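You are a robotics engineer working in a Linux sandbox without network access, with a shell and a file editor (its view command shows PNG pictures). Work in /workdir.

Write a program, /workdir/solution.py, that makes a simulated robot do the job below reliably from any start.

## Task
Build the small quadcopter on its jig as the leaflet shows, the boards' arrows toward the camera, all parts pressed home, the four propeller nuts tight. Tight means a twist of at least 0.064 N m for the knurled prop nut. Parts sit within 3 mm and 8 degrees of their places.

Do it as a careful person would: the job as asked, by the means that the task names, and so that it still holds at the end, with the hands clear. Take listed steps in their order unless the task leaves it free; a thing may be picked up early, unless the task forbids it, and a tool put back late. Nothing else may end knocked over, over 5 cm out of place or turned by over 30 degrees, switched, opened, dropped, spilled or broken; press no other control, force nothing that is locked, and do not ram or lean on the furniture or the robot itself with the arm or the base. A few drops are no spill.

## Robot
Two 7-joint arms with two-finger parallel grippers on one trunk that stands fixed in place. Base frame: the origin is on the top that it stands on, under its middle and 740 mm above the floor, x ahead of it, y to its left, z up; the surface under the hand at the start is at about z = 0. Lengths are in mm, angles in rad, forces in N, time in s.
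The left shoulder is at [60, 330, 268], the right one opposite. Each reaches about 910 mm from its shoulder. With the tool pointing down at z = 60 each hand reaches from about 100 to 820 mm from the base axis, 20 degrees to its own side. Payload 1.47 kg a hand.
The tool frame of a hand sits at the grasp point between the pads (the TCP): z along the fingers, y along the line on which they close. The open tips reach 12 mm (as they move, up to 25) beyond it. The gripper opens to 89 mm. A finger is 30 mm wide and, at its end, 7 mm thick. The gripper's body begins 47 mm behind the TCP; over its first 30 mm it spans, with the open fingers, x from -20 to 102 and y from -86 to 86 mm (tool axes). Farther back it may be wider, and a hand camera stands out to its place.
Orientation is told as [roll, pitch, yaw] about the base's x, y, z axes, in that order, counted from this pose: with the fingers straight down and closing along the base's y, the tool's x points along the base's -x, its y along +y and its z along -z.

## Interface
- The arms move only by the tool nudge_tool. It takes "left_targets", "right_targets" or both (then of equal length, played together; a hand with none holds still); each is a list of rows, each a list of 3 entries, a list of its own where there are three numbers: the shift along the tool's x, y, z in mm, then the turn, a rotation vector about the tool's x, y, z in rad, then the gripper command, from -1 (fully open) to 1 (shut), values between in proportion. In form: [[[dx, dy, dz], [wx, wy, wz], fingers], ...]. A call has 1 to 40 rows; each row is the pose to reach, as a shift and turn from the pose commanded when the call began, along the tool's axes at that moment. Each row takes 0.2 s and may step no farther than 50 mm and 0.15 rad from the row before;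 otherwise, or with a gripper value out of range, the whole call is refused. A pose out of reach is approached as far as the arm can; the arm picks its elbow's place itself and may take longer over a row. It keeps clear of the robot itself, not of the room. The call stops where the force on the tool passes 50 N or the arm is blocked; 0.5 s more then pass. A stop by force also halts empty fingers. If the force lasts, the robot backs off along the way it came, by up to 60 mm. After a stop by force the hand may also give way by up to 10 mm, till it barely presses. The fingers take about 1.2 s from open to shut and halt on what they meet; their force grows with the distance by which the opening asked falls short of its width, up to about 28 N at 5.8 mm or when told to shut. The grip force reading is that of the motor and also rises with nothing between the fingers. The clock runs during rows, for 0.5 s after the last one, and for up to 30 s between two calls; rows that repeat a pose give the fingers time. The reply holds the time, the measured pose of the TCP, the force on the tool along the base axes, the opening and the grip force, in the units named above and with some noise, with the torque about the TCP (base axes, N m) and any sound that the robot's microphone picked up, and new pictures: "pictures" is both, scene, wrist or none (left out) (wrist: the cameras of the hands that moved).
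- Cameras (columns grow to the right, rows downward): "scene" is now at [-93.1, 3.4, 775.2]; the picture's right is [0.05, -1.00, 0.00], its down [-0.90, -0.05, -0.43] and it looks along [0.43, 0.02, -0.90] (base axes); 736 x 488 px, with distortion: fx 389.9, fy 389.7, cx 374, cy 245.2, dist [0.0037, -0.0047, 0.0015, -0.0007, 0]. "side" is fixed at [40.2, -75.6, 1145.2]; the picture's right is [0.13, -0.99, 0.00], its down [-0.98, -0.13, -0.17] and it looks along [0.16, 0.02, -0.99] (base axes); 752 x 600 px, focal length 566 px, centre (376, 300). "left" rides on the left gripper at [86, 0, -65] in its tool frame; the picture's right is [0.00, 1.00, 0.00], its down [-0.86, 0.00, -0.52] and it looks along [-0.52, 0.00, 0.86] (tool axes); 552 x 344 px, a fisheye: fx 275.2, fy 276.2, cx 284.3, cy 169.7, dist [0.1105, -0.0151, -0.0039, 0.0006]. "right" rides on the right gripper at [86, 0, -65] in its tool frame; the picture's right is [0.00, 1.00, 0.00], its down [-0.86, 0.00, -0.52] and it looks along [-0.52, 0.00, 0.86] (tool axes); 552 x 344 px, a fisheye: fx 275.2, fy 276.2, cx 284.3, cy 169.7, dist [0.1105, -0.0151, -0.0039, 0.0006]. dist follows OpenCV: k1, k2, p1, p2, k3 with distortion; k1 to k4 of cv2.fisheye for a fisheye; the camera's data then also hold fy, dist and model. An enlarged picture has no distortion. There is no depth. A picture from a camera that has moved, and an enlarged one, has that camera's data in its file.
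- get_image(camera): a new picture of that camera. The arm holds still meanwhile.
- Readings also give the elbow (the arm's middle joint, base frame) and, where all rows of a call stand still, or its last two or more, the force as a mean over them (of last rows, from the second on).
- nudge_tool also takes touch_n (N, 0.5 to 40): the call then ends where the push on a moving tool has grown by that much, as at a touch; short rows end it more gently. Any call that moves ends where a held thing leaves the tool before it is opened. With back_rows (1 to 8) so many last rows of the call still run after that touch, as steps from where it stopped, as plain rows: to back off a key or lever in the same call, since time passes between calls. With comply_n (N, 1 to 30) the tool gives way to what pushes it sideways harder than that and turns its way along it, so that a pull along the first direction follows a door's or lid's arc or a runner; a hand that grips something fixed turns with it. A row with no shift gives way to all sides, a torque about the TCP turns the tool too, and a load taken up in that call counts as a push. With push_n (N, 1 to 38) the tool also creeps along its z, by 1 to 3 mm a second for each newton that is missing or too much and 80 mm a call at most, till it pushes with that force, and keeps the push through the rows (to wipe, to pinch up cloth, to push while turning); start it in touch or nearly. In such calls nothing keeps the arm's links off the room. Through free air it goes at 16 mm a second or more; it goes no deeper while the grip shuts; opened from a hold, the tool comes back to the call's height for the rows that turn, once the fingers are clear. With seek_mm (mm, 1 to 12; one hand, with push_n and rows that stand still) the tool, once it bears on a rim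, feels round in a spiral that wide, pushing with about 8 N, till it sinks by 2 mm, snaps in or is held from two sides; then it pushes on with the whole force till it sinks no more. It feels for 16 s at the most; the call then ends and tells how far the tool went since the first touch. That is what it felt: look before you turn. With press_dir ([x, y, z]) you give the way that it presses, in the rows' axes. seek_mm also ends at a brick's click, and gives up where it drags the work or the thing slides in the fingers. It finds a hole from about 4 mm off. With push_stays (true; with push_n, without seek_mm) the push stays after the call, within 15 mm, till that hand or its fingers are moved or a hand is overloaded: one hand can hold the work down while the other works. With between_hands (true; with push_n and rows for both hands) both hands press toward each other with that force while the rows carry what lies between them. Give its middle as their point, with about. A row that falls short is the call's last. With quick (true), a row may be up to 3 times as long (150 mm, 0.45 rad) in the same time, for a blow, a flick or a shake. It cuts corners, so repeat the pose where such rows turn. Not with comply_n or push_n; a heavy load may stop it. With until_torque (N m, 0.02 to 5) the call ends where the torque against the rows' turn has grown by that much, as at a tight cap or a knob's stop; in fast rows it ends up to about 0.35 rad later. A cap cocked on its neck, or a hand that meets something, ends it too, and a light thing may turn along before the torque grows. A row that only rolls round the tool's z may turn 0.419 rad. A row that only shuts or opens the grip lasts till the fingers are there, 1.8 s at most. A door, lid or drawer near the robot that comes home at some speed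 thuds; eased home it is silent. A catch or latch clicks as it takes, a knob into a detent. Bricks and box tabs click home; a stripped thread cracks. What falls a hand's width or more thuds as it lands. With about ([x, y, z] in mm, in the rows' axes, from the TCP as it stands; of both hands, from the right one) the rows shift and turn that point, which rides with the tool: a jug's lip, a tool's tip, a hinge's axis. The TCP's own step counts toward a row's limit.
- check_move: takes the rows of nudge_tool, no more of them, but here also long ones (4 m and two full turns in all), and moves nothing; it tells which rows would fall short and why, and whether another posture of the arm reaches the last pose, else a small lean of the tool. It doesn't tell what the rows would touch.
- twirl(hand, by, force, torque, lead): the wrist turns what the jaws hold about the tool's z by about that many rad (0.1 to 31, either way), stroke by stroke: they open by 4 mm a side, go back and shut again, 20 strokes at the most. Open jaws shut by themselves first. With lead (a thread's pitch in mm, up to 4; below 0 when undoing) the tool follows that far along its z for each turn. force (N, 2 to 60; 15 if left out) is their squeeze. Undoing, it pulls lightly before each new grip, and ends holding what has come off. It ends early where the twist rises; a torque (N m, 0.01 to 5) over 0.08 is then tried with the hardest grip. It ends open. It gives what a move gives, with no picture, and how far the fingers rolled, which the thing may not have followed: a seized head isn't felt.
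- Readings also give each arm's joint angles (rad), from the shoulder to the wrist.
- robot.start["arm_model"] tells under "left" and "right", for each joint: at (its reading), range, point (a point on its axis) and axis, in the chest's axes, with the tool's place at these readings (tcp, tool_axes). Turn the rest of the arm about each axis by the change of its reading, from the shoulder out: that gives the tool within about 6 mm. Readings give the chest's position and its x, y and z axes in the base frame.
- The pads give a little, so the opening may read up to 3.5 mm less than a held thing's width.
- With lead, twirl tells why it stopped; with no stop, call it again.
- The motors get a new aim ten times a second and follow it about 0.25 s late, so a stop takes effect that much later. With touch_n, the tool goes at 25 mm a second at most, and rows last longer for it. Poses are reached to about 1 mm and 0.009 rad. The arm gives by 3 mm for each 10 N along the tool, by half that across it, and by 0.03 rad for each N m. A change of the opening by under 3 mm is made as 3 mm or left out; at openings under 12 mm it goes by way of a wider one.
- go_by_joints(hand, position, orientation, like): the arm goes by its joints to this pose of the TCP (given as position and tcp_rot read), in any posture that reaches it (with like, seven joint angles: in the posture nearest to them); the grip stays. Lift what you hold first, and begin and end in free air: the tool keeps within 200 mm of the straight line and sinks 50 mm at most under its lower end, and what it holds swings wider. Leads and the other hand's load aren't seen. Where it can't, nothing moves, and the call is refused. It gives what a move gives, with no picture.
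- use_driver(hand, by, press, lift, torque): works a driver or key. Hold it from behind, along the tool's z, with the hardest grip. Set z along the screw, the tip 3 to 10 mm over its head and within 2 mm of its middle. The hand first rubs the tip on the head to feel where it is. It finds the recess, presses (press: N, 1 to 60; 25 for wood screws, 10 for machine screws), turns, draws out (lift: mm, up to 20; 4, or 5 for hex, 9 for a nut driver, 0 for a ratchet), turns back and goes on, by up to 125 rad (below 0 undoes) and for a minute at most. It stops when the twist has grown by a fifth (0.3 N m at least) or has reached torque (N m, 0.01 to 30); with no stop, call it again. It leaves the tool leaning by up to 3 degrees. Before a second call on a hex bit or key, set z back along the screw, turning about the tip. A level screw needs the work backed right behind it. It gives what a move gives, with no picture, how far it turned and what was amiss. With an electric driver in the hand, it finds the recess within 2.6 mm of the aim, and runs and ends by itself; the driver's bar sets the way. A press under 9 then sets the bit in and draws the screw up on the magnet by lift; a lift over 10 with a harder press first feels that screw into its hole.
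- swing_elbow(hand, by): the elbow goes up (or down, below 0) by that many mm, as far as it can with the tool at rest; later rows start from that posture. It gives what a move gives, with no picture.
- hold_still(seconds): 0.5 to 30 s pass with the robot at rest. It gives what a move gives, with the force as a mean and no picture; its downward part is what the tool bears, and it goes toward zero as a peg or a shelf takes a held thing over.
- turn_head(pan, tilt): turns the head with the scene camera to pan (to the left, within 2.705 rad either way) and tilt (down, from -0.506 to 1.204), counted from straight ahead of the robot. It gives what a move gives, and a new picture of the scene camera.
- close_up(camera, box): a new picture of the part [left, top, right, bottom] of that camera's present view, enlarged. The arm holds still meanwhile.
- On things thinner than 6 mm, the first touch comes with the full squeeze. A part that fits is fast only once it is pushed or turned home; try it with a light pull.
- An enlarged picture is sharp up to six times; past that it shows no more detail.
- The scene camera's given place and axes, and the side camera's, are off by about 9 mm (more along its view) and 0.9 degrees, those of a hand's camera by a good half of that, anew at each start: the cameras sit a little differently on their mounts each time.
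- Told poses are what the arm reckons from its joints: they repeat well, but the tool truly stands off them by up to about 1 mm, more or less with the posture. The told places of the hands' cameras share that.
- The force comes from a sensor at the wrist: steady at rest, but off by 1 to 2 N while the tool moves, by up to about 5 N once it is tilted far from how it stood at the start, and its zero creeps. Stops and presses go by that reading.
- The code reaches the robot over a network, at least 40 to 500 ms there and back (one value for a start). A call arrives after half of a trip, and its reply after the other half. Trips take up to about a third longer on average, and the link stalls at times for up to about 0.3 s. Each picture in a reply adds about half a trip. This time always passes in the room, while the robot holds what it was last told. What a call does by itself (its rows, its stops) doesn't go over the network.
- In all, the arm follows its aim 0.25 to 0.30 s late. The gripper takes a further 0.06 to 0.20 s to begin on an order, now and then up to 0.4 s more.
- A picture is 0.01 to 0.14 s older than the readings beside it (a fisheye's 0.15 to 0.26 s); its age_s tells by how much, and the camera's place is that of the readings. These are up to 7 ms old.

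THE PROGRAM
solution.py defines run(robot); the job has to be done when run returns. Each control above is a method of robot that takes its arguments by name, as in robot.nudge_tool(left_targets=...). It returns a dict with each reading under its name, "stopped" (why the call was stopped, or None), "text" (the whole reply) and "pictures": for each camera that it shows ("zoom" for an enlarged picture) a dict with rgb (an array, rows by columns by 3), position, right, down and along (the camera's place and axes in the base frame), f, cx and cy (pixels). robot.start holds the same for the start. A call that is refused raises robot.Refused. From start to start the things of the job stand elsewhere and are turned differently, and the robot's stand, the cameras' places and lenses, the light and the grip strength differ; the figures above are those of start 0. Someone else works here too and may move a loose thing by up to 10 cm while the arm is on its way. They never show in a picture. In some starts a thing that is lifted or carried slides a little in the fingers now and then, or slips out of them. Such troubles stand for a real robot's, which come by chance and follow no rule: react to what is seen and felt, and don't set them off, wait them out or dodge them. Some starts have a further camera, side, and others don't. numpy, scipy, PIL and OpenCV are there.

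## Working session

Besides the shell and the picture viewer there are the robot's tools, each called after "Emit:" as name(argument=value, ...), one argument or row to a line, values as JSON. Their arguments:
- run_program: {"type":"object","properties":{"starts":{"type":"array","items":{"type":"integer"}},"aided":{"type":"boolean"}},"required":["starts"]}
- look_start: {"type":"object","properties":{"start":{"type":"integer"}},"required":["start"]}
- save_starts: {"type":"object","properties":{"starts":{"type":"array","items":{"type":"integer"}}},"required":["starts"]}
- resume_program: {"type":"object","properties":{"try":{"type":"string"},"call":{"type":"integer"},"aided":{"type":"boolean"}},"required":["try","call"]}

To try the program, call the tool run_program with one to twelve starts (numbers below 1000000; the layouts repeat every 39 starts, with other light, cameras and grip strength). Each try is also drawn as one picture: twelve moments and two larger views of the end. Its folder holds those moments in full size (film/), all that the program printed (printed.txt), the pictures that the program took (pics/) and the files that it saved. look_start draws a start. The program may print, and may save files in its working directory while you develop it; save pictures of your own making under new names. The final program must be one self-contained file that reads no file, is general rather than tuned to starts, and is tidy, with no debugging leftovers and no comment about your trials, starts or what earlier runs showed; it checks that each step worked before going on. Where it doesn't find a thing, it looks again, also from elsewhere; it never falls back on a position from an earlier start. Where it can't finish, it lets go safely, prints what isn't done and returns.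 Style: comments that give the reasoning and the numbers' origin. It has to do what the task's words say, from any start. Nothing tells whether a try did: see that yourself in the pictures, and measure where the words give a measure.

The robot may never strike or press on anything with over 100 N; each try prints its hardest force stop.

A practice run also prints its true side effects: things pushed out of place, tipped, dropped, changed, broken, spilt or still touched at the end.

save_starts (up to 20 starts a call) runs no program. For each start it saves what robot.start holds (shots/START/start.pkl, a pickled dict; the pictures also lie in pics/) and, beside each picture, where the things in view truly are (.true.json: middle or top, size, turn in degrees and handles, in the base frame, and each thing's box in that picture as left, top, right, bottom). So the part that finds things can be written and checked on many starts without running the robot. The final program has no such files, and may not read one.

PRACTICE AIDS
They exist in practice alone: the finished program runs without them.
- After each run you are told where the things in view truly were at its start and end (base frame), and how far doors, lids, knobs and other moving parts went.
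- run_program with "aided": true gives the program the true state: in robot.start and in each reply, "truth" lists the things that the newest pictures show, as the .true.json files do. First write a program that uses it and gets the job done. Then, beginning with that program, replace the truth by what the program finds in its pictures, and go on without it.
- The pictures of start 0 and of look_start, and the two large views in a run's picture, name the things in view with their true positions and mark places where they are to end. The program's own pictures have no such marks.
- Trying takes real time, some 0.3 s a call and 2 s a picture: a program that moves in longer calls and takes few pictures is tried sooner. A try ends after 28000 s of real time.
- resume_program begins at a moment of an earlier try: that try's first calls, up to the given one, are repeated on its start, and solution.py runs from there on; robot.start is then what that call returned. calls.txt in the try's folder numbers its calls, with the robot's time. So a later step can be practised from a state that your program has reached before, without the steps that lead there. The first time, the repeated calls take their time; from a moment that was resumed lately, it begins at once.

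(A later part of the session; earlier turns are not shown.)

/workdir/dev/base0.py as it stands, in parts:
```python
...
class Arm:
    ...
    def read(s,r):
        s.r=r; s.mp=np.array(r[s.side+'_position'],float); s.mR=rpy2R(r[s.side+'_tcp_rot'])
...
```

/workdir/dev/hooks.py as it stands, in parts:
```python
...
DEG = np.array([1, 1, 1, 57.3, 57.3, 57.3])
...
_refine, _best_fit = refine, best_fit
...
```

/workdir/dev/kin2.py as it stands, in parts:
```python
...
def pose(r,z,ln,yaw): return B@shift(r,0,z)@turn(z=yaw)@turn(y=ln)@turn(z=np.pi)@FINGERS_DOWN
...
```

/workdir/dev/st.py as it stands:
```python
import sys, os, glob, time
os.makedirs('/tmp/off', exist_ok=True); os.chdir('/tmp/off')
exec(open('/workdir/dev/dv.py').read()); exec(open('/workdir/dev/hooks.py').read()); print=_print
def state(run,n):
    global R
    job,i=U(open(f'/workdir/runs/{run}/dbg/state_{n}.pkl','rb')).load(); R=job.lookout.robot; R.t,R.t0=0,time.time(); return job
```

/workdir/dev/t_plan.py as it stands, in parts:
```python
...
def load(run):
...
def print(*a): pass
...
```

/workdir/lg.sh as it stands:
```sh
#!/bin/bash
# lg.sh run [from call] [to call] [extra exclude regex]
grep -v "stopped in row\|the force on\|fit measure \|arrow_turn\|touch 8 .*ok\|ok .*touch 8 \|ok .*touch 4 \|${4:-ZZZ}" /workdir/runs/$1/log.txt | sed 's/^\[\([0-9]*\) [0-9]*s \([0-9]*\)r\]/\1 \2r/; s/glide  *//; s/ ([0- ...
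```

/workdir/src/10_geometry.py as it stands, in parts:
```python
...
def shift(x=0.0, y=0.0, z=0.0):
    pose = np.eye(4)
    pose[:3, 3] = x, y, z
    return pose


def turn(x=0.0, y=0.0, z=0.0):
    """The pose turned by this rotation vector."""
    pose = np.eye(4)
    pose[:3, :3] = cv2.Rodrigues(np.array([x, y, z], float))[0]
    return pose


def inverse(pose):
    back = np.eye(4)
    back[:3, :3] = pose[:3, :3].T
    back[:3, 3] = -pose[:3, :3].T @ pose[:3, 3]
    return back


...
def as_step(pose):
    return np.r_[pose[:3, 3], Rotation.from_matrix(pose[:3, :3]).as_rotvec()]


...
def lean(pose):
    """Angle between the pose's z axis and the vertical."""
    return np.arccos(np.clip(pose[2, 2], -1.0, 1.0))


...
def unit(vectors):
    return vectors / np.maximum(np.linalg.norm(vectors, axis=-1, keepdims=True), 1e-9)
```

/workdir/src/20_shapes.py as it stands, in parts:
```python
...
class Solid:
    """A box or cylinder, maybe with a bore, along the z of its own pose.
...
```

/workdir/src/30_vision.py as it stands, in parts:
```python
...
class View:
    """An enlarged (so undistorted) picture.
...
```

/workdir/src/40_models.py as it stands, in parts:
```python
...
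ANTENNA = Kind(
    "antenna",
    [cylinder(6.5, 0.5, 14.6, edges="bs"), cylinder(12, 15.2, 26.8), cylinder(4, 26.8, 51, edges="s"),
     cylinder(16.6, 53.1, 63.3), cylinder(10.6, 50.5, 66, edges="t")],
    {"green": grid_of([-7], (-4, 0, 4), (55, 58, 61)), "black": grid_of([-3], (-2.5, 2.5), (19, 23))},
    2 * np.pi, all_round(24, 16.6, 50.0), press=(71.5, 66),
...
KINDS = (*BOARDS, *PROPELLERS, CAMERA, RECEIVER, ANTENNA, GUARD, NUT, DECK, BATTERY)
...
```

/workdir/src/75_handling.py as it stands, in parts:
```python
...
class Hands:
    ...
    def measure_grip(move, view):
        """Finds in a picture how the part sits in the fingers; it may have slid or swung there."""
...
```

```bash
cd /workdir; W=175 ./lg.sh 024_start75 0 480 "press True\|fit measure_grip\|fit height\|fit align" | cut -c1-175 | head -150
```

```text
21 66r hand_eye (array([10.75, 0.77, -6.31, 0.27, -0.26, 0.06]), array([394.43, 263.79, 21.4 ]), np.float64(167.23))
21 66r fit survey 0.70 [ 4.46 -8.07 -9.28 -0.11 -0.08 -0.45] 
21 98r take_in_scene ante[259,-45,7]55 batt[531,172,12]84 came[308,108,10]56 deck[530,494,7]90 flig[286,-34,4]66 guar[378,434,15]82 nut[106,131,7]91 nut[347,-93,7]87 nut[224,8
21 98r ==== step 0 speed control board at x 0, y 0 of the frame
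23 121r look_round left [185. 306. 4.] vide[154,199,4]50 spee[186,306,4]80
35 131r next_move left spee[186,306,4]80 cost 20.4 w 38 margin 5.0 lean 0.35->0.35 goal [230.82 157.35 0. ] TABLE
40 139r fit pick 0.94 [-0.19 0.13 -0.2 -0.04 0.04 0. ] colour 0.98
44 146r pick width 38.0 force 28.0
50 161r stop touch 2.5 off [ 0.28 -0.18 1.46] F [0.3, 0.1, 0.2] w 38.0 sq 28.1
56 172r look_round left [231. 157. 4.] spee[231,157,5]81 vide[154,200,4]76 nut[224,86,7]80 nut[105,131,7]78 came[307,108,10]59
57 175r next_move left spee[231,157,4]81 cost 6.6 w 38 margin 5.0 lean 0.00->0.00 goal [394.43 263.79 23.8 ] seat
62 183r fit pick 0.96 [ 0.2 -0.48 0.11 -0.06 -0.03 -0. ] colour 1.00
66 189r pick width 38.0 force 28.4
72 212r stop touch 14 off [ 0.47 0.09 11.96] F [0.0, -0.3, 0.8] w 38.0 sq 28.0
75 217r ==== step 1 flight control board at x 0, y 0 of the frame
78 225r look_round left [286. -34. 4.] nut[224,86,7]80 flig[286,-34,4]84 ante[260,-45,7]62 nut[348,-93,7]79
79 228r next_move left flig[286,-33,4]84 cost 10.3 w 38 margin 5.0 lean 0.00->0.00 goal [394.43 263.79 32.8 ] seat
84 234r fit pick 0.97 [ 0.14 -0.12 0.24 -0.01 0.04 0.06] colour 1.00
88 240r pick width 38.0 force 26.8
94 260r stop touch 14 off [ 0.33 0.47 11.44] F [-0.5, 0.5, 1.4] w 38.0 sq 27.2
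97 264r ==== step 2 video board at x 0, y 0 of the frame
101 270r look_round left [154. 200. 4.] vide[154,200,4]77 nut[106,132,7]80 nut[224,87,7]76
103 273r is_allowed NO right 48.0 [153.81 200.04 25.63] z [ 0. 0. -1.] x [ 0.66 -0.76 -0. ]
104 275r is_allowed NO right 48.0 [153.81 200.04 25.63] z [ 0. 0. -1.] x [-0.76 -0.66 -0. ]
105 276r is_allowed NO right 48.0 [153.81 200.04 25.63] z [ 0. 0. -1.] x [0.76 0.66 0. ]
106 277r is_allowed NO right 43.0 [153.81 200.04 25.63] z [ 0. 0. -1.] x [ 0.66 -0.76 -0. ]
107 279r is_allowed NO right 43.0 [153.81 200.04 25.63] z [ 0. 0. -1.] x [-0.76 -0.66 -0. ]
108 281r is_allowed NO right 43.0 [153.81 200.04 25.63] z [ 0. 0. -1.] x [0.76 0.66 0. ]
109 282r is_allowed NO right 48.0 [153.81 200.04 25.63] z [ 0. 0. -1.] x [-0.66 0.76 0. ]
110 283r is_allowed NO right 43.0 [153.81 200.04 25.63] z [ 0. 0. -1.] x [-0.66 0.76 0. ]
110 284r next_move left vide[154,200,5]77 cost 14.6 w 38 margin 5.0 lean 0.20->0.20 goal [312.25 28.13 0. ] TABLE
115 289r fit pick 0.98 [-0.27 -0.33 -0.18 -0.01 -0.03 -0.01] colour 1.00
119 295r pick width 38.0 force 27.2
125 308r stop touch 2.5 off [0.25 0.04 1.74] F [0.2, 0.0, 1.0] w 38.0 sq 27.0
131 316r look_round left [312. 28. 4.] oran[425,-31,20]90 teal[425,19,20]84 teal[425,69,20]83 nut[348,-93,7]79 vide[312,28,5]81 ante[260,-45,7]68 nut[224,87,7]80 came[307,109,
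132 318r next_move left vide[312,28,4]81 cost 7.1 w 38 margin 5.0 lean 0.00->0.00 goal [394.43 263.79 41.8 ] seat
137 323r fit pick 0.98 [ 0.18 -0.02 0.24 0.01 -0.06 0. ] colour 1.00
141 329r pick width 38.0 force 28.0
147 344r stop touch 14 off [ 0.28 -0.26 12.72] F [-0.1, 0.4, 0.5] w 38.0 sq 27.5
150 349r ==== step 3 receiver at x -60, y 0 of the frame
161 378r take_in_scene ante[260,-45,7]64 batt[530,173,12]82 came[302,106,10]60 deck[531,495,7]90 guar[377,433,15]78 nut[106,131,7]90 nut[348,-93,7]89 nut[80,-76,7]86 nut[224,8
163 388r look_round left [191. 746. 9.] 
163 388r >>>> Looking on: the receiver is not where it was seen.
165 393r look_round left [385. 502. 6.] guar[377,433,15]78 rece[403,544,9]31
165 393r >>>> Looking on: the receiver is not where it was seen.
167 398r look_round left [403. 544. 9.] guar[377,433,15]78 deck[530,492,7]92 guar[401,552,15]44
167 398r >>>> Looking on: the receiver is not where it was seen.
169 404r look_round left [69. 9. 6.] nut[106,131,7]90 nut[80,-76,7]76 rece[69,11,6]74
170 407r led_turn 0.01
175 418r led_turn 0.73
187 446r next_move left rece[70,10,6]74 cost 52.8 w 23.0 margin 2.5 lean 0.85->0.85 goal [304.45 32.63 6. ] TABLE
192 452r fit pick 0.91 [ 0.3 0.13 0.04 -0.04 0.01 -0.43] colour 1.00
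196 459r pick width 18.5 force 27.9
197 462r REFUSED go_by_joints it found no way there; nothing moved
197 462r swing FAILED to [308.6 14.5 190. ] at [199.5 26.3 133.2]
197 464r REFUSED go_by_joints it found no way there; nothing moved
197 464r swing FAILED to [295.27 31.39 190. ] at [199.5 26.3 133.2]
198 467r REFUSED go_by_joints it found no way there; nothing moved
198 467r swing FAILED to [308.6 14.5 132.88] at [199.2 26.7 189.8]
198 467r >>>> Trying anew: the left hand did not get through.
204 479r stop touch 2.5 off [ 1.78 -0.05 1.58] F [-0.7, 0.7, -0.4] w 18.5 sq 27.9
211 489r look_round left [70. 10. 6.] nut[80,-76,7]78 nut[105,133,7]73 rece[71,11,6]72
212 491r led_turn 0.01
213 496r >>>> Trying another view: the left hand did not get through.
224 532r hand_eye (array([-5.28, -0.67, 8.11, -0.19, 0. , -0.28]), array([395.86, 261.94, 21.4 ]), np.float64(167.2))
225 543r REFUSED go_by_joints it found no way there; nothing moved
225 543r swing FAILED to [-17.73 99.11 135. ] at [263.3 -8.9 339.9]
227 546r stop touch None off [ 0.13 -1.01 24.3 ] F [-0.2, 0.3, -0.2] w 88.8 sq 0.2
229 550r stop touch None off [ 0.13 0.89 24.5 ] F [-0.2, 0.2, 0.1] w 88.8 sq 0.1
229 550r >>>> Trying another view: the right hand did not get through.
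230 550r is_allowed NO left 28.0 [ 47.69 66.16 135. ] z [ 0. 0. -1.] x [-0.38 0.92 0. ]
231 551r is_allowed NO left 28.0 [ 93.61 66.16 135. ] z [ 0. 0. -1.] x [0.38 0.92 0. ]
232 552r is_allowed NO left 28.0 [ 22.82 126.21 135. ] z [ 0. 0. -1.] x [-0.38 0.92 0. ]
233 553r is_allowed NO left 28.0 [113.08 53.15 135. ] z [ 0. 0. -1.] x [0.71 0.71 0. ]
236 556r led_turn 0.8
244 576r next_move right rece[71,9,6]72 cost 43.2 w 18 margin 5.0 lean 0.85->0.85 goal [303.25 28.13 6. ] TABLE
251 585r fit pick 0.92 [ 0.05 -0.93 0.05 0. -0. -0.09] colour 1.00
255 590r pick width 18.2 force 28.1
261 604r stop touch 2.5 off [0.04 0.31 1.48] F [1.5, 0.5, 1.3] w 18.2 sq 28.2
267 611r look_round right [312. 28. 6.] oran[425,-31,20]89 teal[425,19,20]82 nut[348,-93,7]89 nut[224,87,7]86 teal[426,67,20]77 ante[261,-48,7]76 came[303,104,10]78 rece[314,2
268 613r led_turn 0.01
270 619r led_turn 0.49
270 619r next_move right rece[314,29,6]66 cost 9.1 w 18 margin 5.0 lean 0.87->0.49 goal [251.46 140.4 1.25] TABLE
276 628r fit pick 1.00 [-0.8 -0.3 0.1 0. -0. 0.08] colour 1.00
280 633r pick width 18.2 force 28.2
287 650r stop touch 2.5 off [0.25 0.56 1.47] F [0.3, 0.6, -0.2] w 18.2 sq 28.3
293 657r look_round right [252. 140. 9.] nut[225,85,7]81 came[303,104,10]79 rece[254,140,6]46 rece[370,165,6]35
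300 673r led_turn 0.03
300 673r >>>> Looking on: the receiver cannot be made out.
311 700r take_in_scene ante[259,-45,7]64 batt[530,173,12]82 came[302,106,10]64 deck[531,495,7]90 guar[377,434,15]80 nut[106,131,7]90 nut[348,-93,7]89 nut[224,87,7]86 nut[80,-7
313 709r look_round left [185. 729. 9.] 
313 709r >>>> Looking on: the receiver is not where it was seen.
315 715r look_round left [370. 165. 6.] rece[370,165,6]35 teal[426,69,20]84 oran[426,119,20]82 nut[254,142,7]45 came[302,106,10]69
315 715r >>>> Looking on: the receiver is not where it was seen.
317 721r look_round left [380. 542. -0.] guar[376,433,15]75 guar[404,553,15]58
319 727r look_round left [410. 350. -0.] guar[376,433,15]63
321 735r look_round left [131. 475. -0.] guar[209,481,15]38
323 740r look_round left [485. 247. -0.] batt[528,171,12]78
325 744r look_round left [370. 175. -0.] oran[425,120,20]83 teal[425,69,20]68 came[301,106,10]84 rece[249,140,6]46
327 748r look_round left [249. 140. 6.] nut[224,87,7]86 came[301,106,10]84 rece[247,138,6]34
327 748r >>>> Looking on: the receiver is not where it was seen.
329 753r look_round left [198. 608. -0.] guar[210,481,15]82
331 757r look_round left [324. 678. -0.] 
333 761r look_round left [286. 453. -0.] guar[210,480,15]81 guar[376,433,15]72
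335 766r look_round left [553. 601. -0.] deck[527,492,7]89
337 770r look_round left [263. 138. -0.] came[301,106,10]81 nut[224,86,7]78 rece[251,141,6]33
339 774r look_round left [251. 141. 6.] nut[224,86,7]78 came[301,106,10]89 rece[245,142,6]33
339 774r >>>> Looking on: the receiver is not where it was seen.
341 778r look_round left [711. 430. -0.] 
343 783r look_round left [106. 420. -0.] guar[211,480,15]67
346 788r look_round left [86. 6. -0.] nut[106,132,7]84 nut[81,-77,7]83
348 793r look_round left [647. 420. -0.] 
351 798r look_round left [557. 22. -0.] teal[426,19,20]83
353 803r look_round left [461. 683. -0.] 
355 808r look_round left [434. -86. -0.] teal[426,20,20]68 oran[425,-30,20]53 nut[348,-92,7]84
357 812r look_round left [251. 147. 6.] came[302,107,10]79 nut[224,87,7]79 rece[255,146,6]38
357 812r >>>> Looking on: the receiver is not where it was seen.
360 818r look_round left [ 39. 398. -0.] 
362 822r look_round left [215. 739. -0.] 
364 827r look_round left [765. 614. -0.] 
364 830r >>>> Trying another view: the left hand did not get through.
364 835r REFUSED go_by_joints it found no way there; nothing moved
364 835r swing FAILED to [-171.82 -71.43 340. ] at [639.3 614.5 220.4]
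365 837r REFUSED go_by_joints it found no way there; nothing moved
365 837r swing FAILED to [-171.82 -71.43 340. ] at [401.6 497.1 340. ]
365 838r REFUSED go_by_joints it found no way there; nothing moved
365 838r swing FAILED to [-171.82 -71.43 410. ] at [401.6 497.1 340. ]
365 838r >>>> Trying another view: the left hand did not get through.
365 840r REFUSED go_by_joints it found no way there; nothing moved
365 840r swing FAILED to [-144.72 -111.98 260. ] at [401.6 497.1 340. ]
365 841r REFUSED go_by_joints it found no way there; nothing moved
365 841r swing FAILED to [-144.72 -111.98 260. ] at [401.6 497.1 340. ]
365 841r REFUSED go_by_joints it found no way there; nothing moved
365 841r swing FAILED to [-144.72 -111.98 260. ] at [401.6 497.1 340. ]
365 841r >>>> Trying another view: the left hand did not get through.
368 848r look_round left [-56. -24. -0.] 
372 858r look_round left [ 437. -234. -0.] 
374 861r look_round left [556. 43. 9.] teal[426,70,20]68 teal[426,20,20]68 rece[556,43,9]59 batt[529,175,12]85
381 871r >>>> Looking on: the receiver cannot be made out.
386 883r look_round right [ 558. -298. -0.] 
390 893r look_round left [583. 3. 6.] 
390 893r >>>> Looking on: the receiver is not where it was seen.
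392 897r REFUSED go_by_joints it found no way there; nothing moved
392 897r swing FAILED to [ -88.2 -114.03 220. ] at [364.1 102.3 189.8]
394 900r REFUSED go_by_joints it found no way there; nothing moved
394 900r swing FAILED to [ -88.2 -114.03 220. ] at [364. 102.1 189.6]
394 900r REFUSED go_by_joints it found no way there; nothing moved
394 900r swing FAILED to [ -88.2 -114.03 220. ] at [364. 102.1 189.6]
394 900r >>>> Trying another view: the left hand did not get through.
398 909r look_round left [ -88. -164. -0.] 
```

```bash
cd /workdir && W=175 ./lg.sh 024_start75 398 700 "press True\|REFUSED\|swing FAILED\|cannot be gripped" | cut -c1-165 | head -130; ls runs/024_start75/dbg | sed -n 1,200p | tr '\n' ' ' | cut -c1-1500; ls runs/024_start75/pics | sed -n 60,110p | tr '\n' ' '; cat dev/ov.py
```

```text
398 909r look_round left [ -88. -164. -0.] 
409 937r take_in_scene ante[259,-45,7]61 batt[530,173,12]82 came[302,106,10]64 deck[531,495,7]90 guar[377,433,15]78 nut[106,131,7]90 nut[348,-93,7]89 nut[224,87,7]86
411 948r look_round left [252. 142. 9.] came[302,106,10]77 nut[224,87,7]77 rece[253,142,9]72
412 949r led_turn 0.85
412 950r next_move left rece[253,142,9]72 cost 6.2 w 18 margin 5.0 lean 0.00->0.00 goal [454.36 248.64 21.4 ] seat
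417 956r fit pick 1.00 [-0.18 0.3 0.08 0.02 0.04 -0.06] colour 0.00
421 960r pick width 18.2 force 27.6
425 967r fit measure_grip 0.81 [-0.55 -0.37 0.34 0.04 -0.74 0.02] colour 0.00
425 967r fit align 0.96 [0.14 0.16 0.28 0.02 0.03 0.09] 
427 973r stop touch 14 off [-0.09 0.3 11.97] F [-0.8, 1.0, 1.1] w 18.2 sq 27.5
430 977r fit height_on_seat 1.00 [ 0.53 0.31 -0.43 -0.04 0.21 -0.03] colour 0.00
437 987r nudge_tool ['heard: snap']
439 991r ==== step 4 camera at x 66, y 0 of the frame
442 996r look_round left [302. 106. 10.] teal[426,69,20]84 oran[426,119,20]82 came[301,106,10]82 nut[224,87,7]81
443 998r next_move left came[301,106,11]82 cost 3.5 w 19 margin 5.0 lean 0.00->0.00 goal [331.5 276.57 21.4 ] seat
448 1004r fit pick 1.00 [ 0.09 -0.51 0.18 -0.09 0.04 0.07] colour 1.00
452 1008r pick width 19.1 force 28.0
456 1017r fit measure_grip 0.84 [-1.02 -0.23 0.17 0.17 -0.33 0.03] colour 1.00
456 1017r fit align 0.98 [ 0.46 -0.31 0.11 0. 0. 0.03] 
458 1022r stop touch 14 off [ 0.09 0.44 16.32] F [-1.1, 1.6, 0.7] w 19.1 sq 28.1
458 1022r >>>> The camera did not go down; leading it on anew.
460 1025r fit measure_grip 0.82 [-0.14 0.02 0.06 0.16 -0.09 0.1 ] colour 1.00
460 1026r fit align 0.98 [ 0.66 -0.01 0.16 -0.01 0.01 0.01] 
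462 1029r stop touch 14 off [ 1.49 0.12 18.1 ] F [-0.2, 1.2, 0.3] w 19.1 sq 27.8
462 1029r >>>> The camera did not go down; leading it on anew.
464 1033r fit measure_grip 0.89 [-0.1 -0.19 -0.21 0.12 -0.17 0.18] colour 1.00
464 1033r fit align 0.97 [ 0.62 -0.11 0.22 -0. 0. 0.01] 
466 1038r stop touch 14 off [-0.03 0.2 12.56] F [-1.0, 1.5, 1.6] w 18.8 sq 27.8
469 1043r fit height_on_seat 0.98 [0.45 0.31 0.35 0.08 0.36 0.06] colour 1.00
475 1051r nudge_tool ['heard: snap']
477 1054r ==== step 5 antenna at x -88, y 0 of the frame
480 1060r look_round left [259. -45. 7.] nut[348,-93,7]89 ante[259,-45,7]65 nut[224,87,7]76
483 1069r next_move right ante[260,-45,8]65 cost 15.3 w 16.6 margin 5.0 lean 0.83->0.68 goal [481.67 242.43 21.4 ] seat
490 1087r fit pick 0.85 [-0.05 -2.39 -0.05 -0.03 -0.01 0.04] colour 1.00
494 1092r pick width 16.5 force 28.0
499 1105r fit measure_grip 0.67 [-0.13 -0.45 0.65 -0.31 -0.18 0.4 ] colour 0.00
499 1105r fit align 0.54 [-0.16 0.2 -0.2 -0.05 -0.01 0.64] 
501 1112r stop touch 8 off [ 0.3 0.03 10.58] F [0.3, -1.5, 4.0] w 16.5 sq 28.1
504 1117r fit height_on_seat 0.13 [ 0.31 -0.24 -0.13 0.13 -0.45 0. ] colour 0.00
506 1120r >>>> The antenna did not go down; leading it on anew.
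507 1121r >>>> Trying anew: the antenna has slipped out.
511 1127r look_round right [481. 243. 8.] oran[426,119,20]82 ante[481,243,8]100 batt[529,171,12]85
520 1150r >>>> Trying anew: the antenna cannot be made out.
530 1171r take_in_scene ante[526,295,7]67 batt[530,173,12]82 deck[531,495,7]90 guar[377,433,15]79 nut[106,131,7]90 nut[348,-93,7]89 nut[80,-76,7]86 nut[224,87,7]86 o
532 1179r look_round left [526. 295. 7.] batt[530,173,12]82 ante[523,294,7]74
535 1187r next_move left ante[523,294,8]74 cost 6.1 w 16.6 margin 5.0 lean 0.83->0.68 goal [481.67 242.43 21.4 ] seat
541 1197r fit pick 0.85 [ 0.41 0.09 0.05 0.02 -0.01 -0. ] colour 1.00
546 1202r pick width 16.5 force 28.0
550 1213r fit measure_grip 0.59 [ 0.21 -0.47 0. 0.08 0.07 -0.07] colour 0.00
550 1213r fit align 0.90 [ 0.35 0.24 0.04 -0. -0.02 0.06] 
552 1220r stop touch 8 off [0.38 0.19 7.86] F [-2.9, 2.2, 1.7] w 16.5 sq 27.9
555 1226r fit height_on_seat 0.36 [-0.31 1.42 -1.51 0.07 0.43 -0. ] colour 0.00
557 1230r >>>> The antenna did not go down; leading it on anew.
558 1231r >>>> Trying anew: the antenna has slipped out.
562 1237r look_round left [481. 245. 8.] oran[426,119,20]82 ante[481,245,8]100 batt[528,172,12]80 ante[478,197,7]50
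569 1256r >>>> Trying anew: the antenna cannot be made out.
571 1262r look_round left [478. 197. 7.] teal[425,69,20]83 batt[529,171,11]80 oran[426,120,20]70 ante[479,197,7]69
576 1286r look_round left [529. 171. 11.] oran[426,120,20]70 batt[528,173,11]84 ante[478,198,8]61
577 1288r next_move left batt[528,172,12]84 cost 3.2 w 30 margin 5.0 lean 0.01->0.00 goal [303.2 42.49 0. ] TABLE
582 1293r fit pick 0.94 [ 0.09 0.04 0.74 -0. -0.1 0.12] colour 1.00
586 1297r pick width 30.0 force 27.5
590 1305r fit measure_grip 0.74 [ 0.17 -0.58 0.16 0.11 0.11 0.09] colour 0.78
592 1308r stop touch 2.5 off [ 0.03 -0.53 2.3 ] F [-0.3, 1.2, 0.6] w 30.0 sq 27.5
598 1316r look_round left [478. 198. 8.] teal[425,69,20]83 oran[426,119,20]92 ante[479,197,8]63
603 1335r look_round left [479. 198. 8.] teal[425,69,20]83 oran[425,119,20]72 ante[478,198,8]68
608 1356r look_round left [478. 198. 8.] teal[425,69,20]83 oran[425,119,20]72 ante[478,198,8]61
613 1377r look_round left [478. 198. 8.] teal[425,69,20]83 oran[425,119,20]68 ante[478,198,8]66
618 1395r look_round left [478. 198. 8.] teal[425,69,20]83 oran[425,119,20]68 ante[478,198,8]62
623 1413r look_round left [478. 198. 8.] teal[425,69,20]83 ante[478,198,8]71 oran[425,119,20]70
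628 1431r look_round left [478. 198. 8.] teal[425,69,20]83 oran[425,119,20]90 ante[478,198,8]60
633 1450r look_round left [478. 198. 8.] teal[425,69,20]83 oran[425,119,20]70 ante[478,198,8]68
638 1468r look_round left [478. 198. 9.] teal[425,69,20]83 oran[425,120,20]90 ante[478,198,9]61
643 1490r look_round left [478. 198. 8.] teal[425,69,20]83 ante[478,198,8]67 oran[425,119,20]65
648 1509r look_round left [478. 198. 8.] teal[425,69,20]83 oran[425,119,20]89 ante[478,198,8]61
653 1527r look_round left [478. 198. 8.] teal[425,69,20]83 oran[425,119,20]70 ante[478,198,8]70
658 1545r look_round left [478. 198. 8.] teal[425,69,20]83 oran[425,119,20]70 ante[478,198,8]62
663 1564r look_round left [478. 198. 8.] teal[425,69,20]83 oran[425,119,20]71 ante[478,198,8]69
668 1583r look_round left [478. 198. 8.] teal[425,69,20]83 oran[425,119,20]71 ante[478,198,8]62
671 1597r >>>> STOPPING at 5: the antenna cannot be brought to its seat
672 1602r ==== end
0021_survey.jpg 0024_measure.jpg 0040_pick.jpg 0040_pick.pkl 0048_measure_grip.jpg 0048_measure_grip.pkl 0057_measure.jpg 0062_pick.jpg 0062_pick.pkl 0070_align.jpg 0070_measure_grip.jpg 0070_measure_grip.pkl 0075_height_on_seat.jpg 0075_height_on_seat.pkl 0079_measure.jpg 0084_pick.jpg 0084_pick.pkl 0092_align.jpg 0092_measure_grip.jpg 0092_measure_grip.pkl 0097_height_on_seat.jpg 0097_height_on_seat.pkl 0102_measure.jpg 0115_pick.jpg 0115_pick.pkl 0123_measure_grip.jpg 0123_measure_grip.pkl 0132_measure.jpg 0137_pick.jpg 0137_pick.pkl 0145_align.jpg 0145_measure_grip.jpg 0145_measure_grip.pkl 0150_height_on_seat.jpg 0150_height_on_seat.pkl 0170_measure.jpg 0175_measure.jpg 0192_pick.jpg 0192_pick.pkl 0202_measure_grip.jpg 0202_measure_grip.pkl 0212_measure.jpg 0236_measure.jpg 0251_pick.jpg 0251_pick.pkl 0259_measure_grip.jpg 0259_measure_grip.pkl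 0268_measure.jpg 0270_measure.jpg 0276_pick.jpg 0276_pick.pkl 0285_measure_grip.jpg 0285_measure_grip.pkl 0294_measure.jpg 0296_measure.jpg 0298_measure.jpg 0300_measure.jpg 0375_measure.jpg 0377_measure.jpg 0379_measure.jpg 0381_measure.jpg 0412_measure.jpg 0417_pick.jpg 0417_pick.pkl 0425_align.jpg 0425_measure_grip.jpg 0425_measure_grip.pkl 0430_height_on_seat.jpg 0430_height_on_seat.pkl 0443_measure.jpg 0448_pick.jpg 0448_pick.pkl 0456_align.jpg 0456_measure_grip.jpg 0456_measure_grip.pkl 0460_align.jpg 0460_measure_grip.jpg 0460_measure_grip.pkl 0464_align.jpg 0464_measure_grip.jpg 0464_measure_grip.pkl 0469_height_on_seat.jp
096_zoom.png 102_zoom.json 102_zoom.png 111_zoom.json 111_zoom.png 118_zoom.json 118_zoom.png 122_zoom.json 122_zoom.png 123_zoom.json 123_zoom.png 137_zoom.json 137_zoom.png 147_zoom.json 147_zoom.png 156_zoom.json 156_zoom.png 157_zoom.json 157_zoom.png 162_zoom.json 162_zoom.png 171_zoom.json 171_zoom.png 177_zoom.json 177_zoom.png 181_zoom.json 181_zoom.png 182_zoom.json 182_zoom.png 183_zoom.json 183_zoom.png 184_zoom.json 184_zoom.png 185_zoom.json 185_zoom.png 186_zoom.json 186_zoom.png 187_zoom.json 187_zoom.png 188_zoom.json 188_zoom.png 189_zoom.json 189_zoom.png 192_zoom.json 192_zoom.png 194_zoom.json 194_zoom.png 196_zoom.json 196_zoom.png 198_zoom.json 198_zoom.png import cv2,numpy as np,glob,sys
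run=sys.argv[1]; ims=[]; S=int(sys.argv[2])
for n in sys.argv[3:]:
    for f in sorted(glob.glob(f'/workdir/runs/{run}/dbg/{int(n):04d}_*.jpg')):
        im=cv2.resize(cv2.imread(f),(S,S),interpolation=cv2.INTER_AREA); cv2.putText(im,f.split('/')[-1][:-4],(5,18),0,0.55,(0,255,255),1); ims.append(im)
c=min(len(ims),1600//S)
while len(ims)%c: ims.append(ims[0]*0)
cv2.imwrite('/workdir/v/a.png',np.vstack([np.hstack(ims[i:i+c]) for i in range(0,len(ims),c)]))
```

```bash
cd /workdir && python3 dev/ov.py 024_start75 400 294 296 412 456 499 504 550 555 513 515 517 519 520 ; ls runs/024_start75/dbg | tail -60 | tr '\n' ' '
```

```text
0512_measure.jpg 0514_measure.jpg 0516_measure.jpg 0520_measure.jpg 0533_measure.jpg 0535_measure.jpg 0541_pick.jpg 0541_pick.pkl 0550_align.jpg 0550_measure_grip.jpg 0550_measure_grip.pkl 0555_height_on_seat.jpg 0555_height_on_seat.pkl 0563_measure.jpg 0565_measure.jpg 0567_measure.jpg 0569_measure.jpg 0572_measure.jpg 0574_measure.jpg 0577_measure.jpg 0582_pick.jpg 0582_pick.pkl 0590_measure_grip.jpg 0590_measure_grip.pkl 0599_measure.jpg 0601_measure.jpg 0604_measure.jpg 0606_measure.jpg 0609_measure.jpg 0611_measure.jpg 0614_measure.jpg 0616_measure.jpg 0619_measure.jpg 0621_measure.jpg 0624_measure.jpg 0626_measure.jpg 0629_measure.jpg 0631_measure.jpg 0634_measure.jpg 0636_measure.jpg 0639_measure.jpg 0641_measure.jpg 0644_measure.jpg 0646_measure.jpg 0649_measure.jpg 0651_measure.jpg 0654_measure.jpg 0656_measure.jpg 0659_measure.jpg 0661_measure.jpg 0664_measure.jpg 0666_measure.jpg 0669_measure.jpg 0671_measure.jpg state_150.pkl state_21.pkl state_439.pkl state_477.pkl state_75.pkl state_97.pkl 
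```

View /workdir/v/a.png

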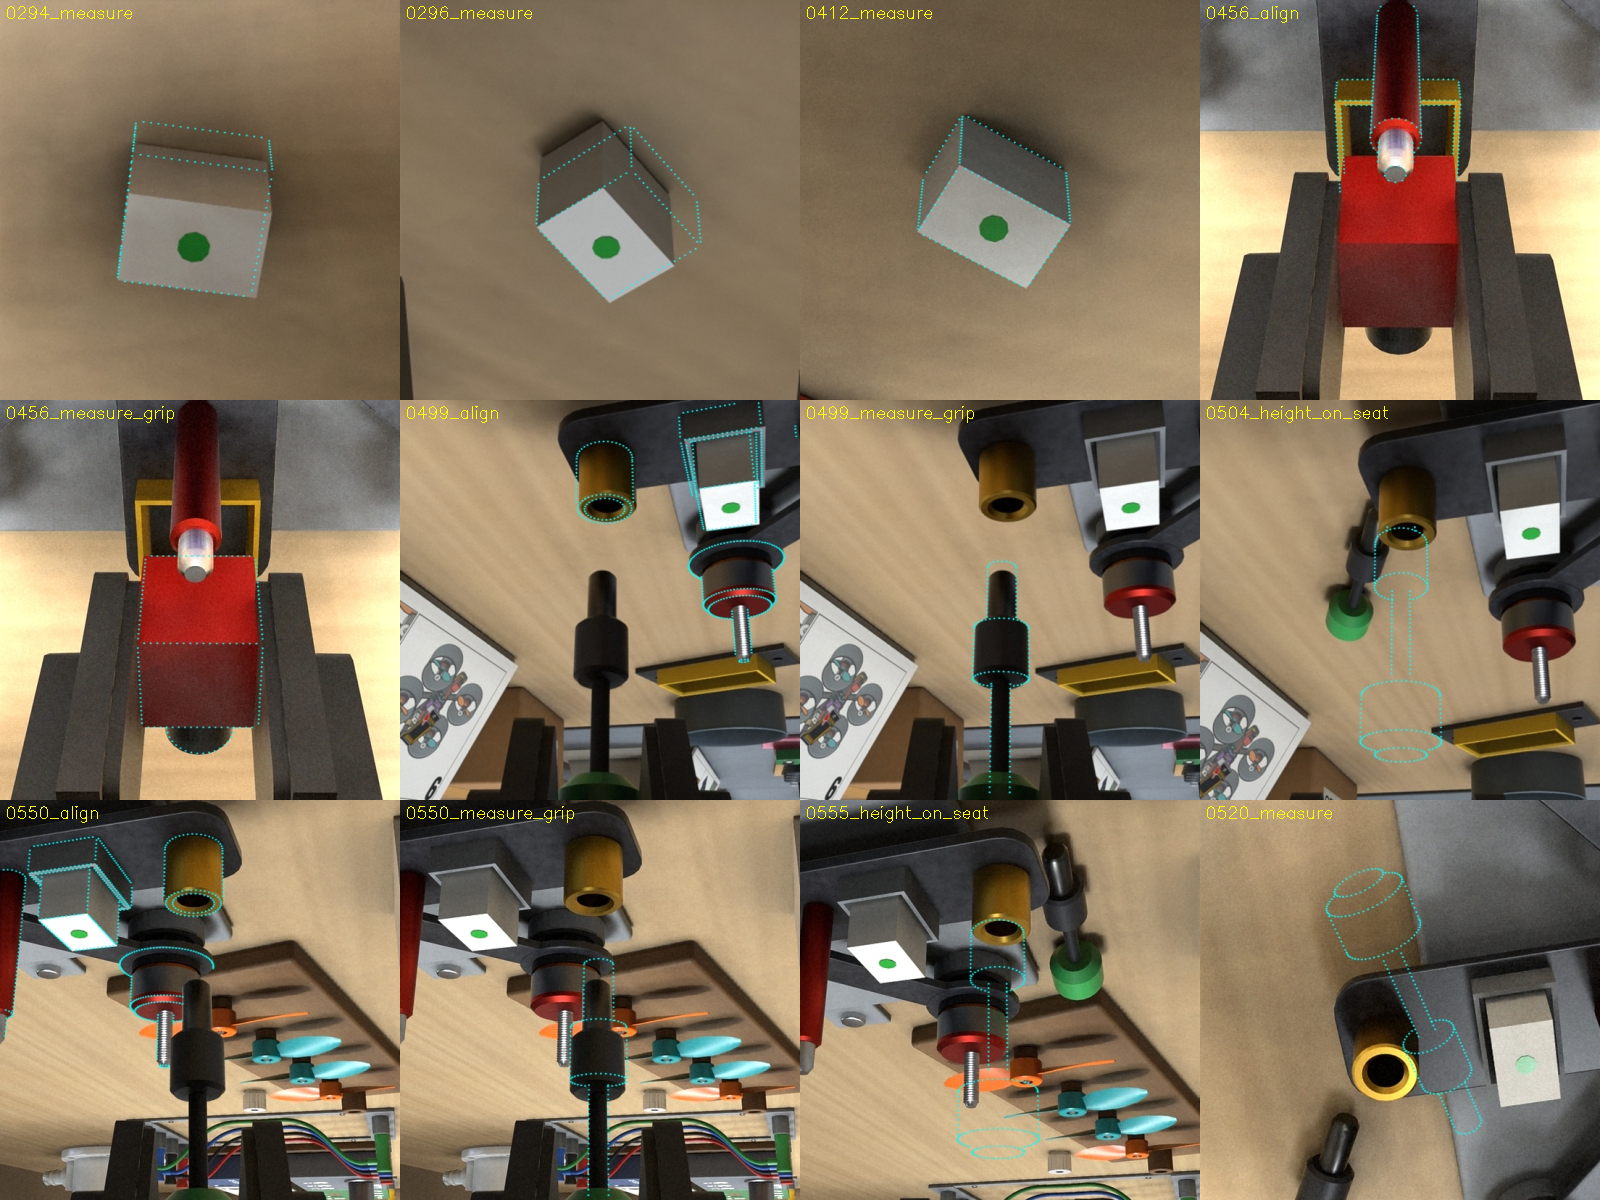

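```bash
cd /workdir && sed -n '/^\[483 /,/^\[512 /p' runs/024_start75/log.txt | cut -c1-200; sed -n '/^\[535 /,/^\[562 /p' runs/024_start75/log.txt | cut -c1-200; cat dev/dv.py | head -50
cat > dev/t_ant.py <<'EOF'
exec(open('/workdir/dev/st.py').read())
def loadfit(f):
    d=pickle.load(open(f,'rb')); P_=d['pose']
    pic=dict(position=P_[:3,3],right=P_[:3,0],down=P_[:3,1],along=P_[:3,2],f=d['f'],cx=d['centre'][0]+.5,cy=d['centre'][1]+.5,rgb=cv2.imdecode(d['jpg'],1))
    d['view']=View(pic,screens=[Solid(*s) for s in d['screens']],wood=d['wood']); d['kind']=KINDS[d['kind']]; return d
if __name__=='__main__':
  for f in sorted(glob.glob('/workdir/runs/0[12]*/dbg/*measure_grip.pkl')):
    d=loadfit(f)
    if d['kind'] is not ANTENNA: continue
    v,pads,exp=d['view'],d['axes'],d['poses'][0]
    res=[]
    for drop in (-6,-3,0,3,6):
        for sw in np.arange(-.3,.31,.075):
            p=shift(z=-drop)@pads@turn(y=sw)@inverse(pads)@exp
            fit=_refine([v],ANTENNA.shape,p,(1.5,1,1.5,.01,.03,.005),pads); res.append((fit.share,as_step(inverse(pads)@fit.pose@inverse(exp)@pads)*DEG,(fit.pose-exp)[:3,3]))
    res.sort(key=lambda e:-e[0]); f0=_best_fit(v,ANTENNA.shape,d['poses'],d['reach'],d['slack'],pads)
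    sight=np.degrees(np.arccos(unit(v.eye-exp[:3,3])@exp[:3,2]))
    print(f[14:-17],f'up {np.degrees(lean(exp)):.0f} sight {sight:.0f} was {f0.share:.2f}',(f0.pose-exp)[:3,3],'| best',f'{res[0][0]:.2f}',res[0][1],res[0][2])
EOF
export OMP_NUM_THREADS=1 OPENBLAS_NUM_THREADS=1; python3 dev/t_ant.py
```

```text
[483 900s 1068r]   fit measure 0.85 [-0.84 -0.31 -0.15 -0.27  0.71 -0.  ] 
[483 900s 1068r]   fit measure 0.46 [0.27 0.29 0.02 0.09 0.47 0.  ] 
[483 900s 1068r]   fit measure 0.60 [ 0.52  0.23  0.2   0.47 -2.13  0.  ] 
[483 900s 1068r]   fit measure 0.46 [ 0.44  0.08  0.21 -0.53  1.69  0.  ] 
[483 900s 1069r] next_move right ante[260,-45,8]65 cost 15.3 w 16.6 margin 5.0 lean 0.83->0.68 goal [481.67 242.43  21.4 ] seat (15r)
[490 920s 1087r]   fit pick 0.85 [-0.05 -2.39 -0.05 -0.03 -0.01  0.04] colour 1.00
[492 925s 1090r] glide     ok   touch 4 off [ 0.12  0.16 -0.31] F [1.7, -0.2, -0.3] w 28.1 sq 0.2 (2r)
[494 928s 1092r] pick width 16.5 force 28.0 (23r)
[498 940s 1103r] glide     ok   touch 8 off [ 0.41 -0.37  0.46] F [1.5, -0.7, 1.0] w 16.5 sq 28.8 (2r)
[499 940s 1105r]   fit measure_grip 0.67 [-0.13 -0.45  0.65 -0.31 -0.18  0.4 ] colour 0.00
[499 940s 1105r]   fit align 0.54 [-0.16  0.2  -0.2  -0.05 -0.01  0.64] 
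[501 947s 1112r] nudge_tool ["stopped in row 20 (right hand): the force on the tool changed by as much as was asked; the commanded pose now lies on the row's line, as far along as the tool got"]
[501 947s 1112r] glide     stop touch 8 off [ 0.3   0.03 10.58] F [0.3, -1.5, 4.0] w 16.5 sq 28.1 (6r)
[504 950s 1117r]   fit height_on_seat 0.13 [ 0.31 -0.24 -0.13  0.13 -0.45  0.  ] colour 0.00
[505 955s 1119r] glide     ok   touch 4 off [ 0.3   0.73 -1.22] F [1.4, -0.5, 0.9] w 21.1 sq 0.0 (2r)
[506 957s 1120r] >>>> The antenna did not go down; leading it on anew.
[507 959s 1121r] >>>> Trying anew: the antenna has slipped out.
[511 963s 1127r] look_round right [481. 243.   8.] oran[426,119,20]82 ante[481,243,8]100 batt[529,171,12]85 (2r)
[512 963s 1129r]   fit measure 0.35 [ 0.29 -0.88 -0.02  0.68  0.82  0.  ] 
[535 1013s 1187r]   fit measure 0.87 [-1.1  -0.23  0.34 -0.09  0.29 -0.  ] 
[535 1013s 1187r]   fit measure 0.53 [ 0.34 -0.05 -0.28 -0.15  0.14  0.  ] 
[535 1013s 1187r]   fit measure 0.47 [ 0.54  0.03 -0.43 -0.24  1.83  0.  ] 
[535 1013s 1187r]   fit measure 0.46 [ 0.05 -0.13 -0.31  0.46 -2.5   0.  ] 
[535 1013s 1187r] next_move left ante[523,294,8]74 cost 6.1 w 16.6 margin 5.0 lean 0.83->0.68 goal [481.67 242.43  21.4 ] seat (38r)
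[541 1023s 1197r]   fit pick 0.85 [ 0.41  0.09  0.05  0.02 -0.01 -0.  ] colour 1.00
[543 1027s 1199r] glide     ok   touch 4 off [ 0.15 -0.23  0.26] F [-1.4, 1.2, -1.7] w 26.7 sq 0.1 (2r)
[546 1031s 1202r] pick width 16.5 force 28.0 (15r)
[549 1041s 1211r] glide     ok   touch 8 off [-0.01  0.3   0.22] F [-1.1, 1.2, -1.7] w 16.5 sq 27.7 (3r)
[550 1041s 1213r]   fit measure_grip 0.59 [ 0.21 -0.47  0.    0.08  0.07 -0.07] colour 0.00
[550 1041s 1213r]   fit align 0.90 [ 0.35  0.24  0.04 -0.   -0.02  0.06] 
[552 1048s 1220r] nudge_tool ["stopped in row 20 (left hand): the force on the tool changed by as much as was asked; the commanded pose now lies on the row's line, as far along as the tool got"]
[552 1048s 1220r] glide     stop touch 8 off [0.38 0.19 7.86] F [-2.9, 2.2, 1.7] w 16.5 sq 27.9 (6r)
[555 1052s 1226r]   fit height_on_seat 0.36 [-0.31  1.42 -1.51  0.07  0.43 -0.  ] colour 0.00
[556 1056s 1229r] glide     ok   touch 4 off [-0.42 -0.71 -1.44] F [-1.2, 1.4, -1.6] w 21.1 sq 0.1 (3r)
[557 1058s 1230r] >>>> The antenna did not go down; leading it on anew.
[558 1060s 1231r] >>>> Trying anew: the antenna has slipped out.
[562 1064s 1237r] look_round left [481. 245.   8.] oran[426,119,20]82 ante[481,245,8]100 batt[528,172,12]80 ante[478,197,7]50 (2r)
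import sys,glob,json,pickle,os
for f in sorted(glob.glob('/workdir/src/*.py')): exec(compile(open(f).read(),f,'exec'))
np.set_printoptions(precision=2,suppress=True,linewidth=160)
def loadpic(f):
    p=json.load(open(f[:-4]+'.json')); p['rgb']=cv2.imread(f)[...,::-1].copy(); return p
def draw(view,items,up=1,crop=None,gain=1.0):
    im=cv2.resize(np.clip(view.rgb*gain,0,255).astype(np.uint8),None,fx=up,fy=up,interpolation=cv2.INTER_CUBIC)
    for shape,pose in items:
        _,px,_=view.edges_of(shape,pose,1.0)
        for u,v in (px+.5)*up-.5: cv2.circle(im,(int(u*16),int(v*16)),12,(0,255,255),-1,cv2.LINE_AA,4)
    return im
def save(ims,cols=3,name='/workdir/v/a.png'):
    h=max(i.shape[0] for i in ims); w=max(i.shape[1] for i in ims); o=[]
    for i in ims:
        c=np.zeros((h,w,3),np.uint8); c[:i.shape[0],:i.shape[1]]=i; o.append(c)
    while len(o)%cols: o.append(o[0]*0)
    cv2.imwrite(name,np.vstack([np.hstack(o[i:i+cols]) for i in range(0,len(o),cols)])[...,::-1])
def fitdims(build,dims,obs,free=None,rounds=(1.2,.8,.6,.4,.3,.3),slack=(5,5,5,.05,.05,.05),prior=1.0,verbose=True):
    """obs: list of [views, pose, (slack)]; joint fit of the dims and the poses."""
    dims=dict(dims); free=list(free or dims); d0=np.array([dims[k] for k in free]); n=len(free)
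    steps=[np.zeros(6) for o in obs]; base=[o[1].copy() for o in obs]
    def P(i,s): return shift(*base[i][:3,3])@as_pose(s)@shift(*-base[i][:3,3])@base[i]
    def pts(sh,eye): 
        c=[c for s in sh for c in s.outline(eye,.7)]; return np.vstack([a for a,b in c])
    for reach in rounds:
        H=np.zeros((n+6*len(obs),)*2); g=np.zeros(len(H)); sh=build(dims); errs=[]
        shs=[build({**dims,k:dims[k]+1e-4}) for k in free]
        for i,o in enumerate(obs):
            pose=P(i,steps[i])
            for v in o[0]:
                eye=carry(inverse(pose),v.eye); p,t,seen=visible_edges(sh,eye,.7,placed(v.screens,inverse(pose)))
                px=v.project(carry(pose,p)); run=v.project(carry(pose,p+.05*t))-px; sc=v.scale(pose[:3,3])
                seen&=v.shows(px,4)&(np.linalg.norm(run,axis=1)>.015*sc); nr=unit(run)[:,::-1]*[1,-1]
                span=max(2,reach*sc); e=v.nearest_edges(px[seen],nr[seen],span); w=np.nan_to_num(np.clip(1-(e/span)**2,0,1)**2); errs.append(e/sc)
                J=np.zeros((seen.sum(),len(H)))
                for k,s2 in enumerate(shs):
                    p2=pts(s2,eye)
                    if len(p2)==len(p): J[:,k]=(((v.project(carry(pose,p2))-px)*nr).sum(1)/1e-4)[seen]
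                for k in range(6):
                    d=np.zeros(6); d[k]=1e-4; J[:,n+6*i+k]=(((v.project(carry(P(i,steps[i]+d),p))-px)*nr).sum(1)/1e-4)[seen]
                H+=J.T@(J*w[:,None]); g+=J.T@(np.nan_to_num(e)*w)
            sl=np.array(o[2] if len(o)>2 else slack,float); idx=n+6*i+np.arange(6); H[idx,idx]+=sl**-2; g[idx]-=steps[i]/sl**2
        cur=np.array([dims[k] for k in free]); H[np.arange(n),np.arange(n)]+=prior**-2; g[:n]-=(cur-d0)/prior**2
        x=np.linalg.solve(H,g)
        for k,dx in zip(free,x): dims[k]+=dx
        for i in range(len(obs)): steps[i]+=x[n+6*i:n+6*i+6]
    sd=np.sqrt(np.diag(np.linalg.inv(H)))
    if verbose: print(' '.join(f'{k}={dims[k]:.2f}({s:.2f})' for k,s in zip(free,sd))); print('inl',[round(float(np.mean(np.abs(e)<.15)),2) for e in errs])
    return dims,[P(i,s) for i,s in enumerate(steps)]
013_start0/dbg/0296 up 86 sight 29 was 0.76 [0.36 0.48 0.5 ] | best 0.72 [-0.68  0.13 -0.32  0.   -0.22 -0.13] [0.48 0.58 0.5 ]
013_start0/dbg/0319 up 0 sight 64 was 0.87 [0.09 1.12 0.37] | best 0.88 [ 0.95 -0.71 -2.2  -0.45  1.16  0.1 ] [1.18 2.93 0.97]
019_start92/dbg/0316 up 86 sight 109 was 0.79 [-0.43  0.2   1.99] | best 0.82 [ 1.03  0.28 -0.62  0.    2.65 -0.02] [-1.1   0.26  3.24]
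019_start92/dbg/0342 up 0 sight 64 was 0.92 [-0.88  1.25  0.18] | best 0.58 [-4.67  0.16 -3.41  1.42 13.6  -0.29] [ 1.37 10.54  5.06]
021_start102/dbg/0512 up 86 sight 111 was 0.84 [-0.86  0.45  1.39] | best 0.84 [ 1.15  0.48 -0.72  0.    1.45 -0.02] [-1.24  0.47  2.1 ]
021_start102/dbg/0542 up 0 sight 58 was 0.86 [ 0.59 -0.05  0.34] | best 0.84 [ 1.13 -0.69 -1.48 -0.18 -1.48  0.04] [ 0.27 -0.63  0.91]
021_start129/dbg/0547 up 86 sight 124 was 0.78 [-0.33 -0.59 -0.71] | best 0.78 [-0.97 -0.46  1.3  -0.04 -0.75 -0.05] [ 0.22 -1.43 -1.79]
021_start129/dbg/0581 up 0 sight 65 was 0.83 [-0.32 -0.24  0.38] | best 0.92 [-2.42  0.62 -2.25  0.46  5.35 -0.1 ] [-0.07 -4.27  2.72]
024_start66/dbg/0098 up 86 sight 157 was 0.66 [-0.49 -0.75  2.36] | best 0.76 [ 4.5   0.1  -1.23 -0.16  4.53 -0.05] [-2.36 -4.22  3.19]
024_start66/dbg/0254 up 0 sight 58 was 0.88 [ 1.73 -1.02  2.13] | best 0.82 [-0.47 -0.21 -2.5  -0.2   0.88  0.03] [-1.49  0.74  2.25]
024_start67/dbg/0555 up 86 sight 139 was 0.72 [-1.47 -0.98  0.2 ] | best 0.82 [-3.67  0.12 -5.07  0.   17.01  0.  ] [-0.07  0.45 25.85]
024_start67/dbg/0582 up 0 sight 58 was 0.88 [-0.36  0.33 -1.77] | best 0.82 [ 1.88  0.28 -0.25  0.05  0.57 -0.01] [-2.13  0.72 -0.85]
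024_start75/dbg/0499 up 0 sight 64 was 0.67 [ 0.33  0.58 -0.4 ] | best 0.87 [ 2.39 -0.59  2.33 -0.87 -9.62  0.2 ] [ 3.51  7.09 -1.27]
024_start75/dbg/0550 up 0 sight 67 was 0.59 [-0.39  0.46 -0.15] | best 0.90 [ -0.16  -0.54   1.42   0.37 -10.24  -0.07] [-5.36 -8.3   1.31]
024_start83/dbg/0048 up 86 sight 51 was 0.80 [-0.44  0.15  4.33] | best 0.81 [ 1.11 -0.13 -0.61  0.58 -2.99 -0.25] [-0.44 -0.22  4.6 ]
024_start83/dbg/0238 up 0 sight 64 was 0.86 [-0.01  0.09  0.14] | best 0.87 [-0.    0.06 -0.27 -0.01  0.05  0.  ] [-0.15  0.16  0.2 ]
```

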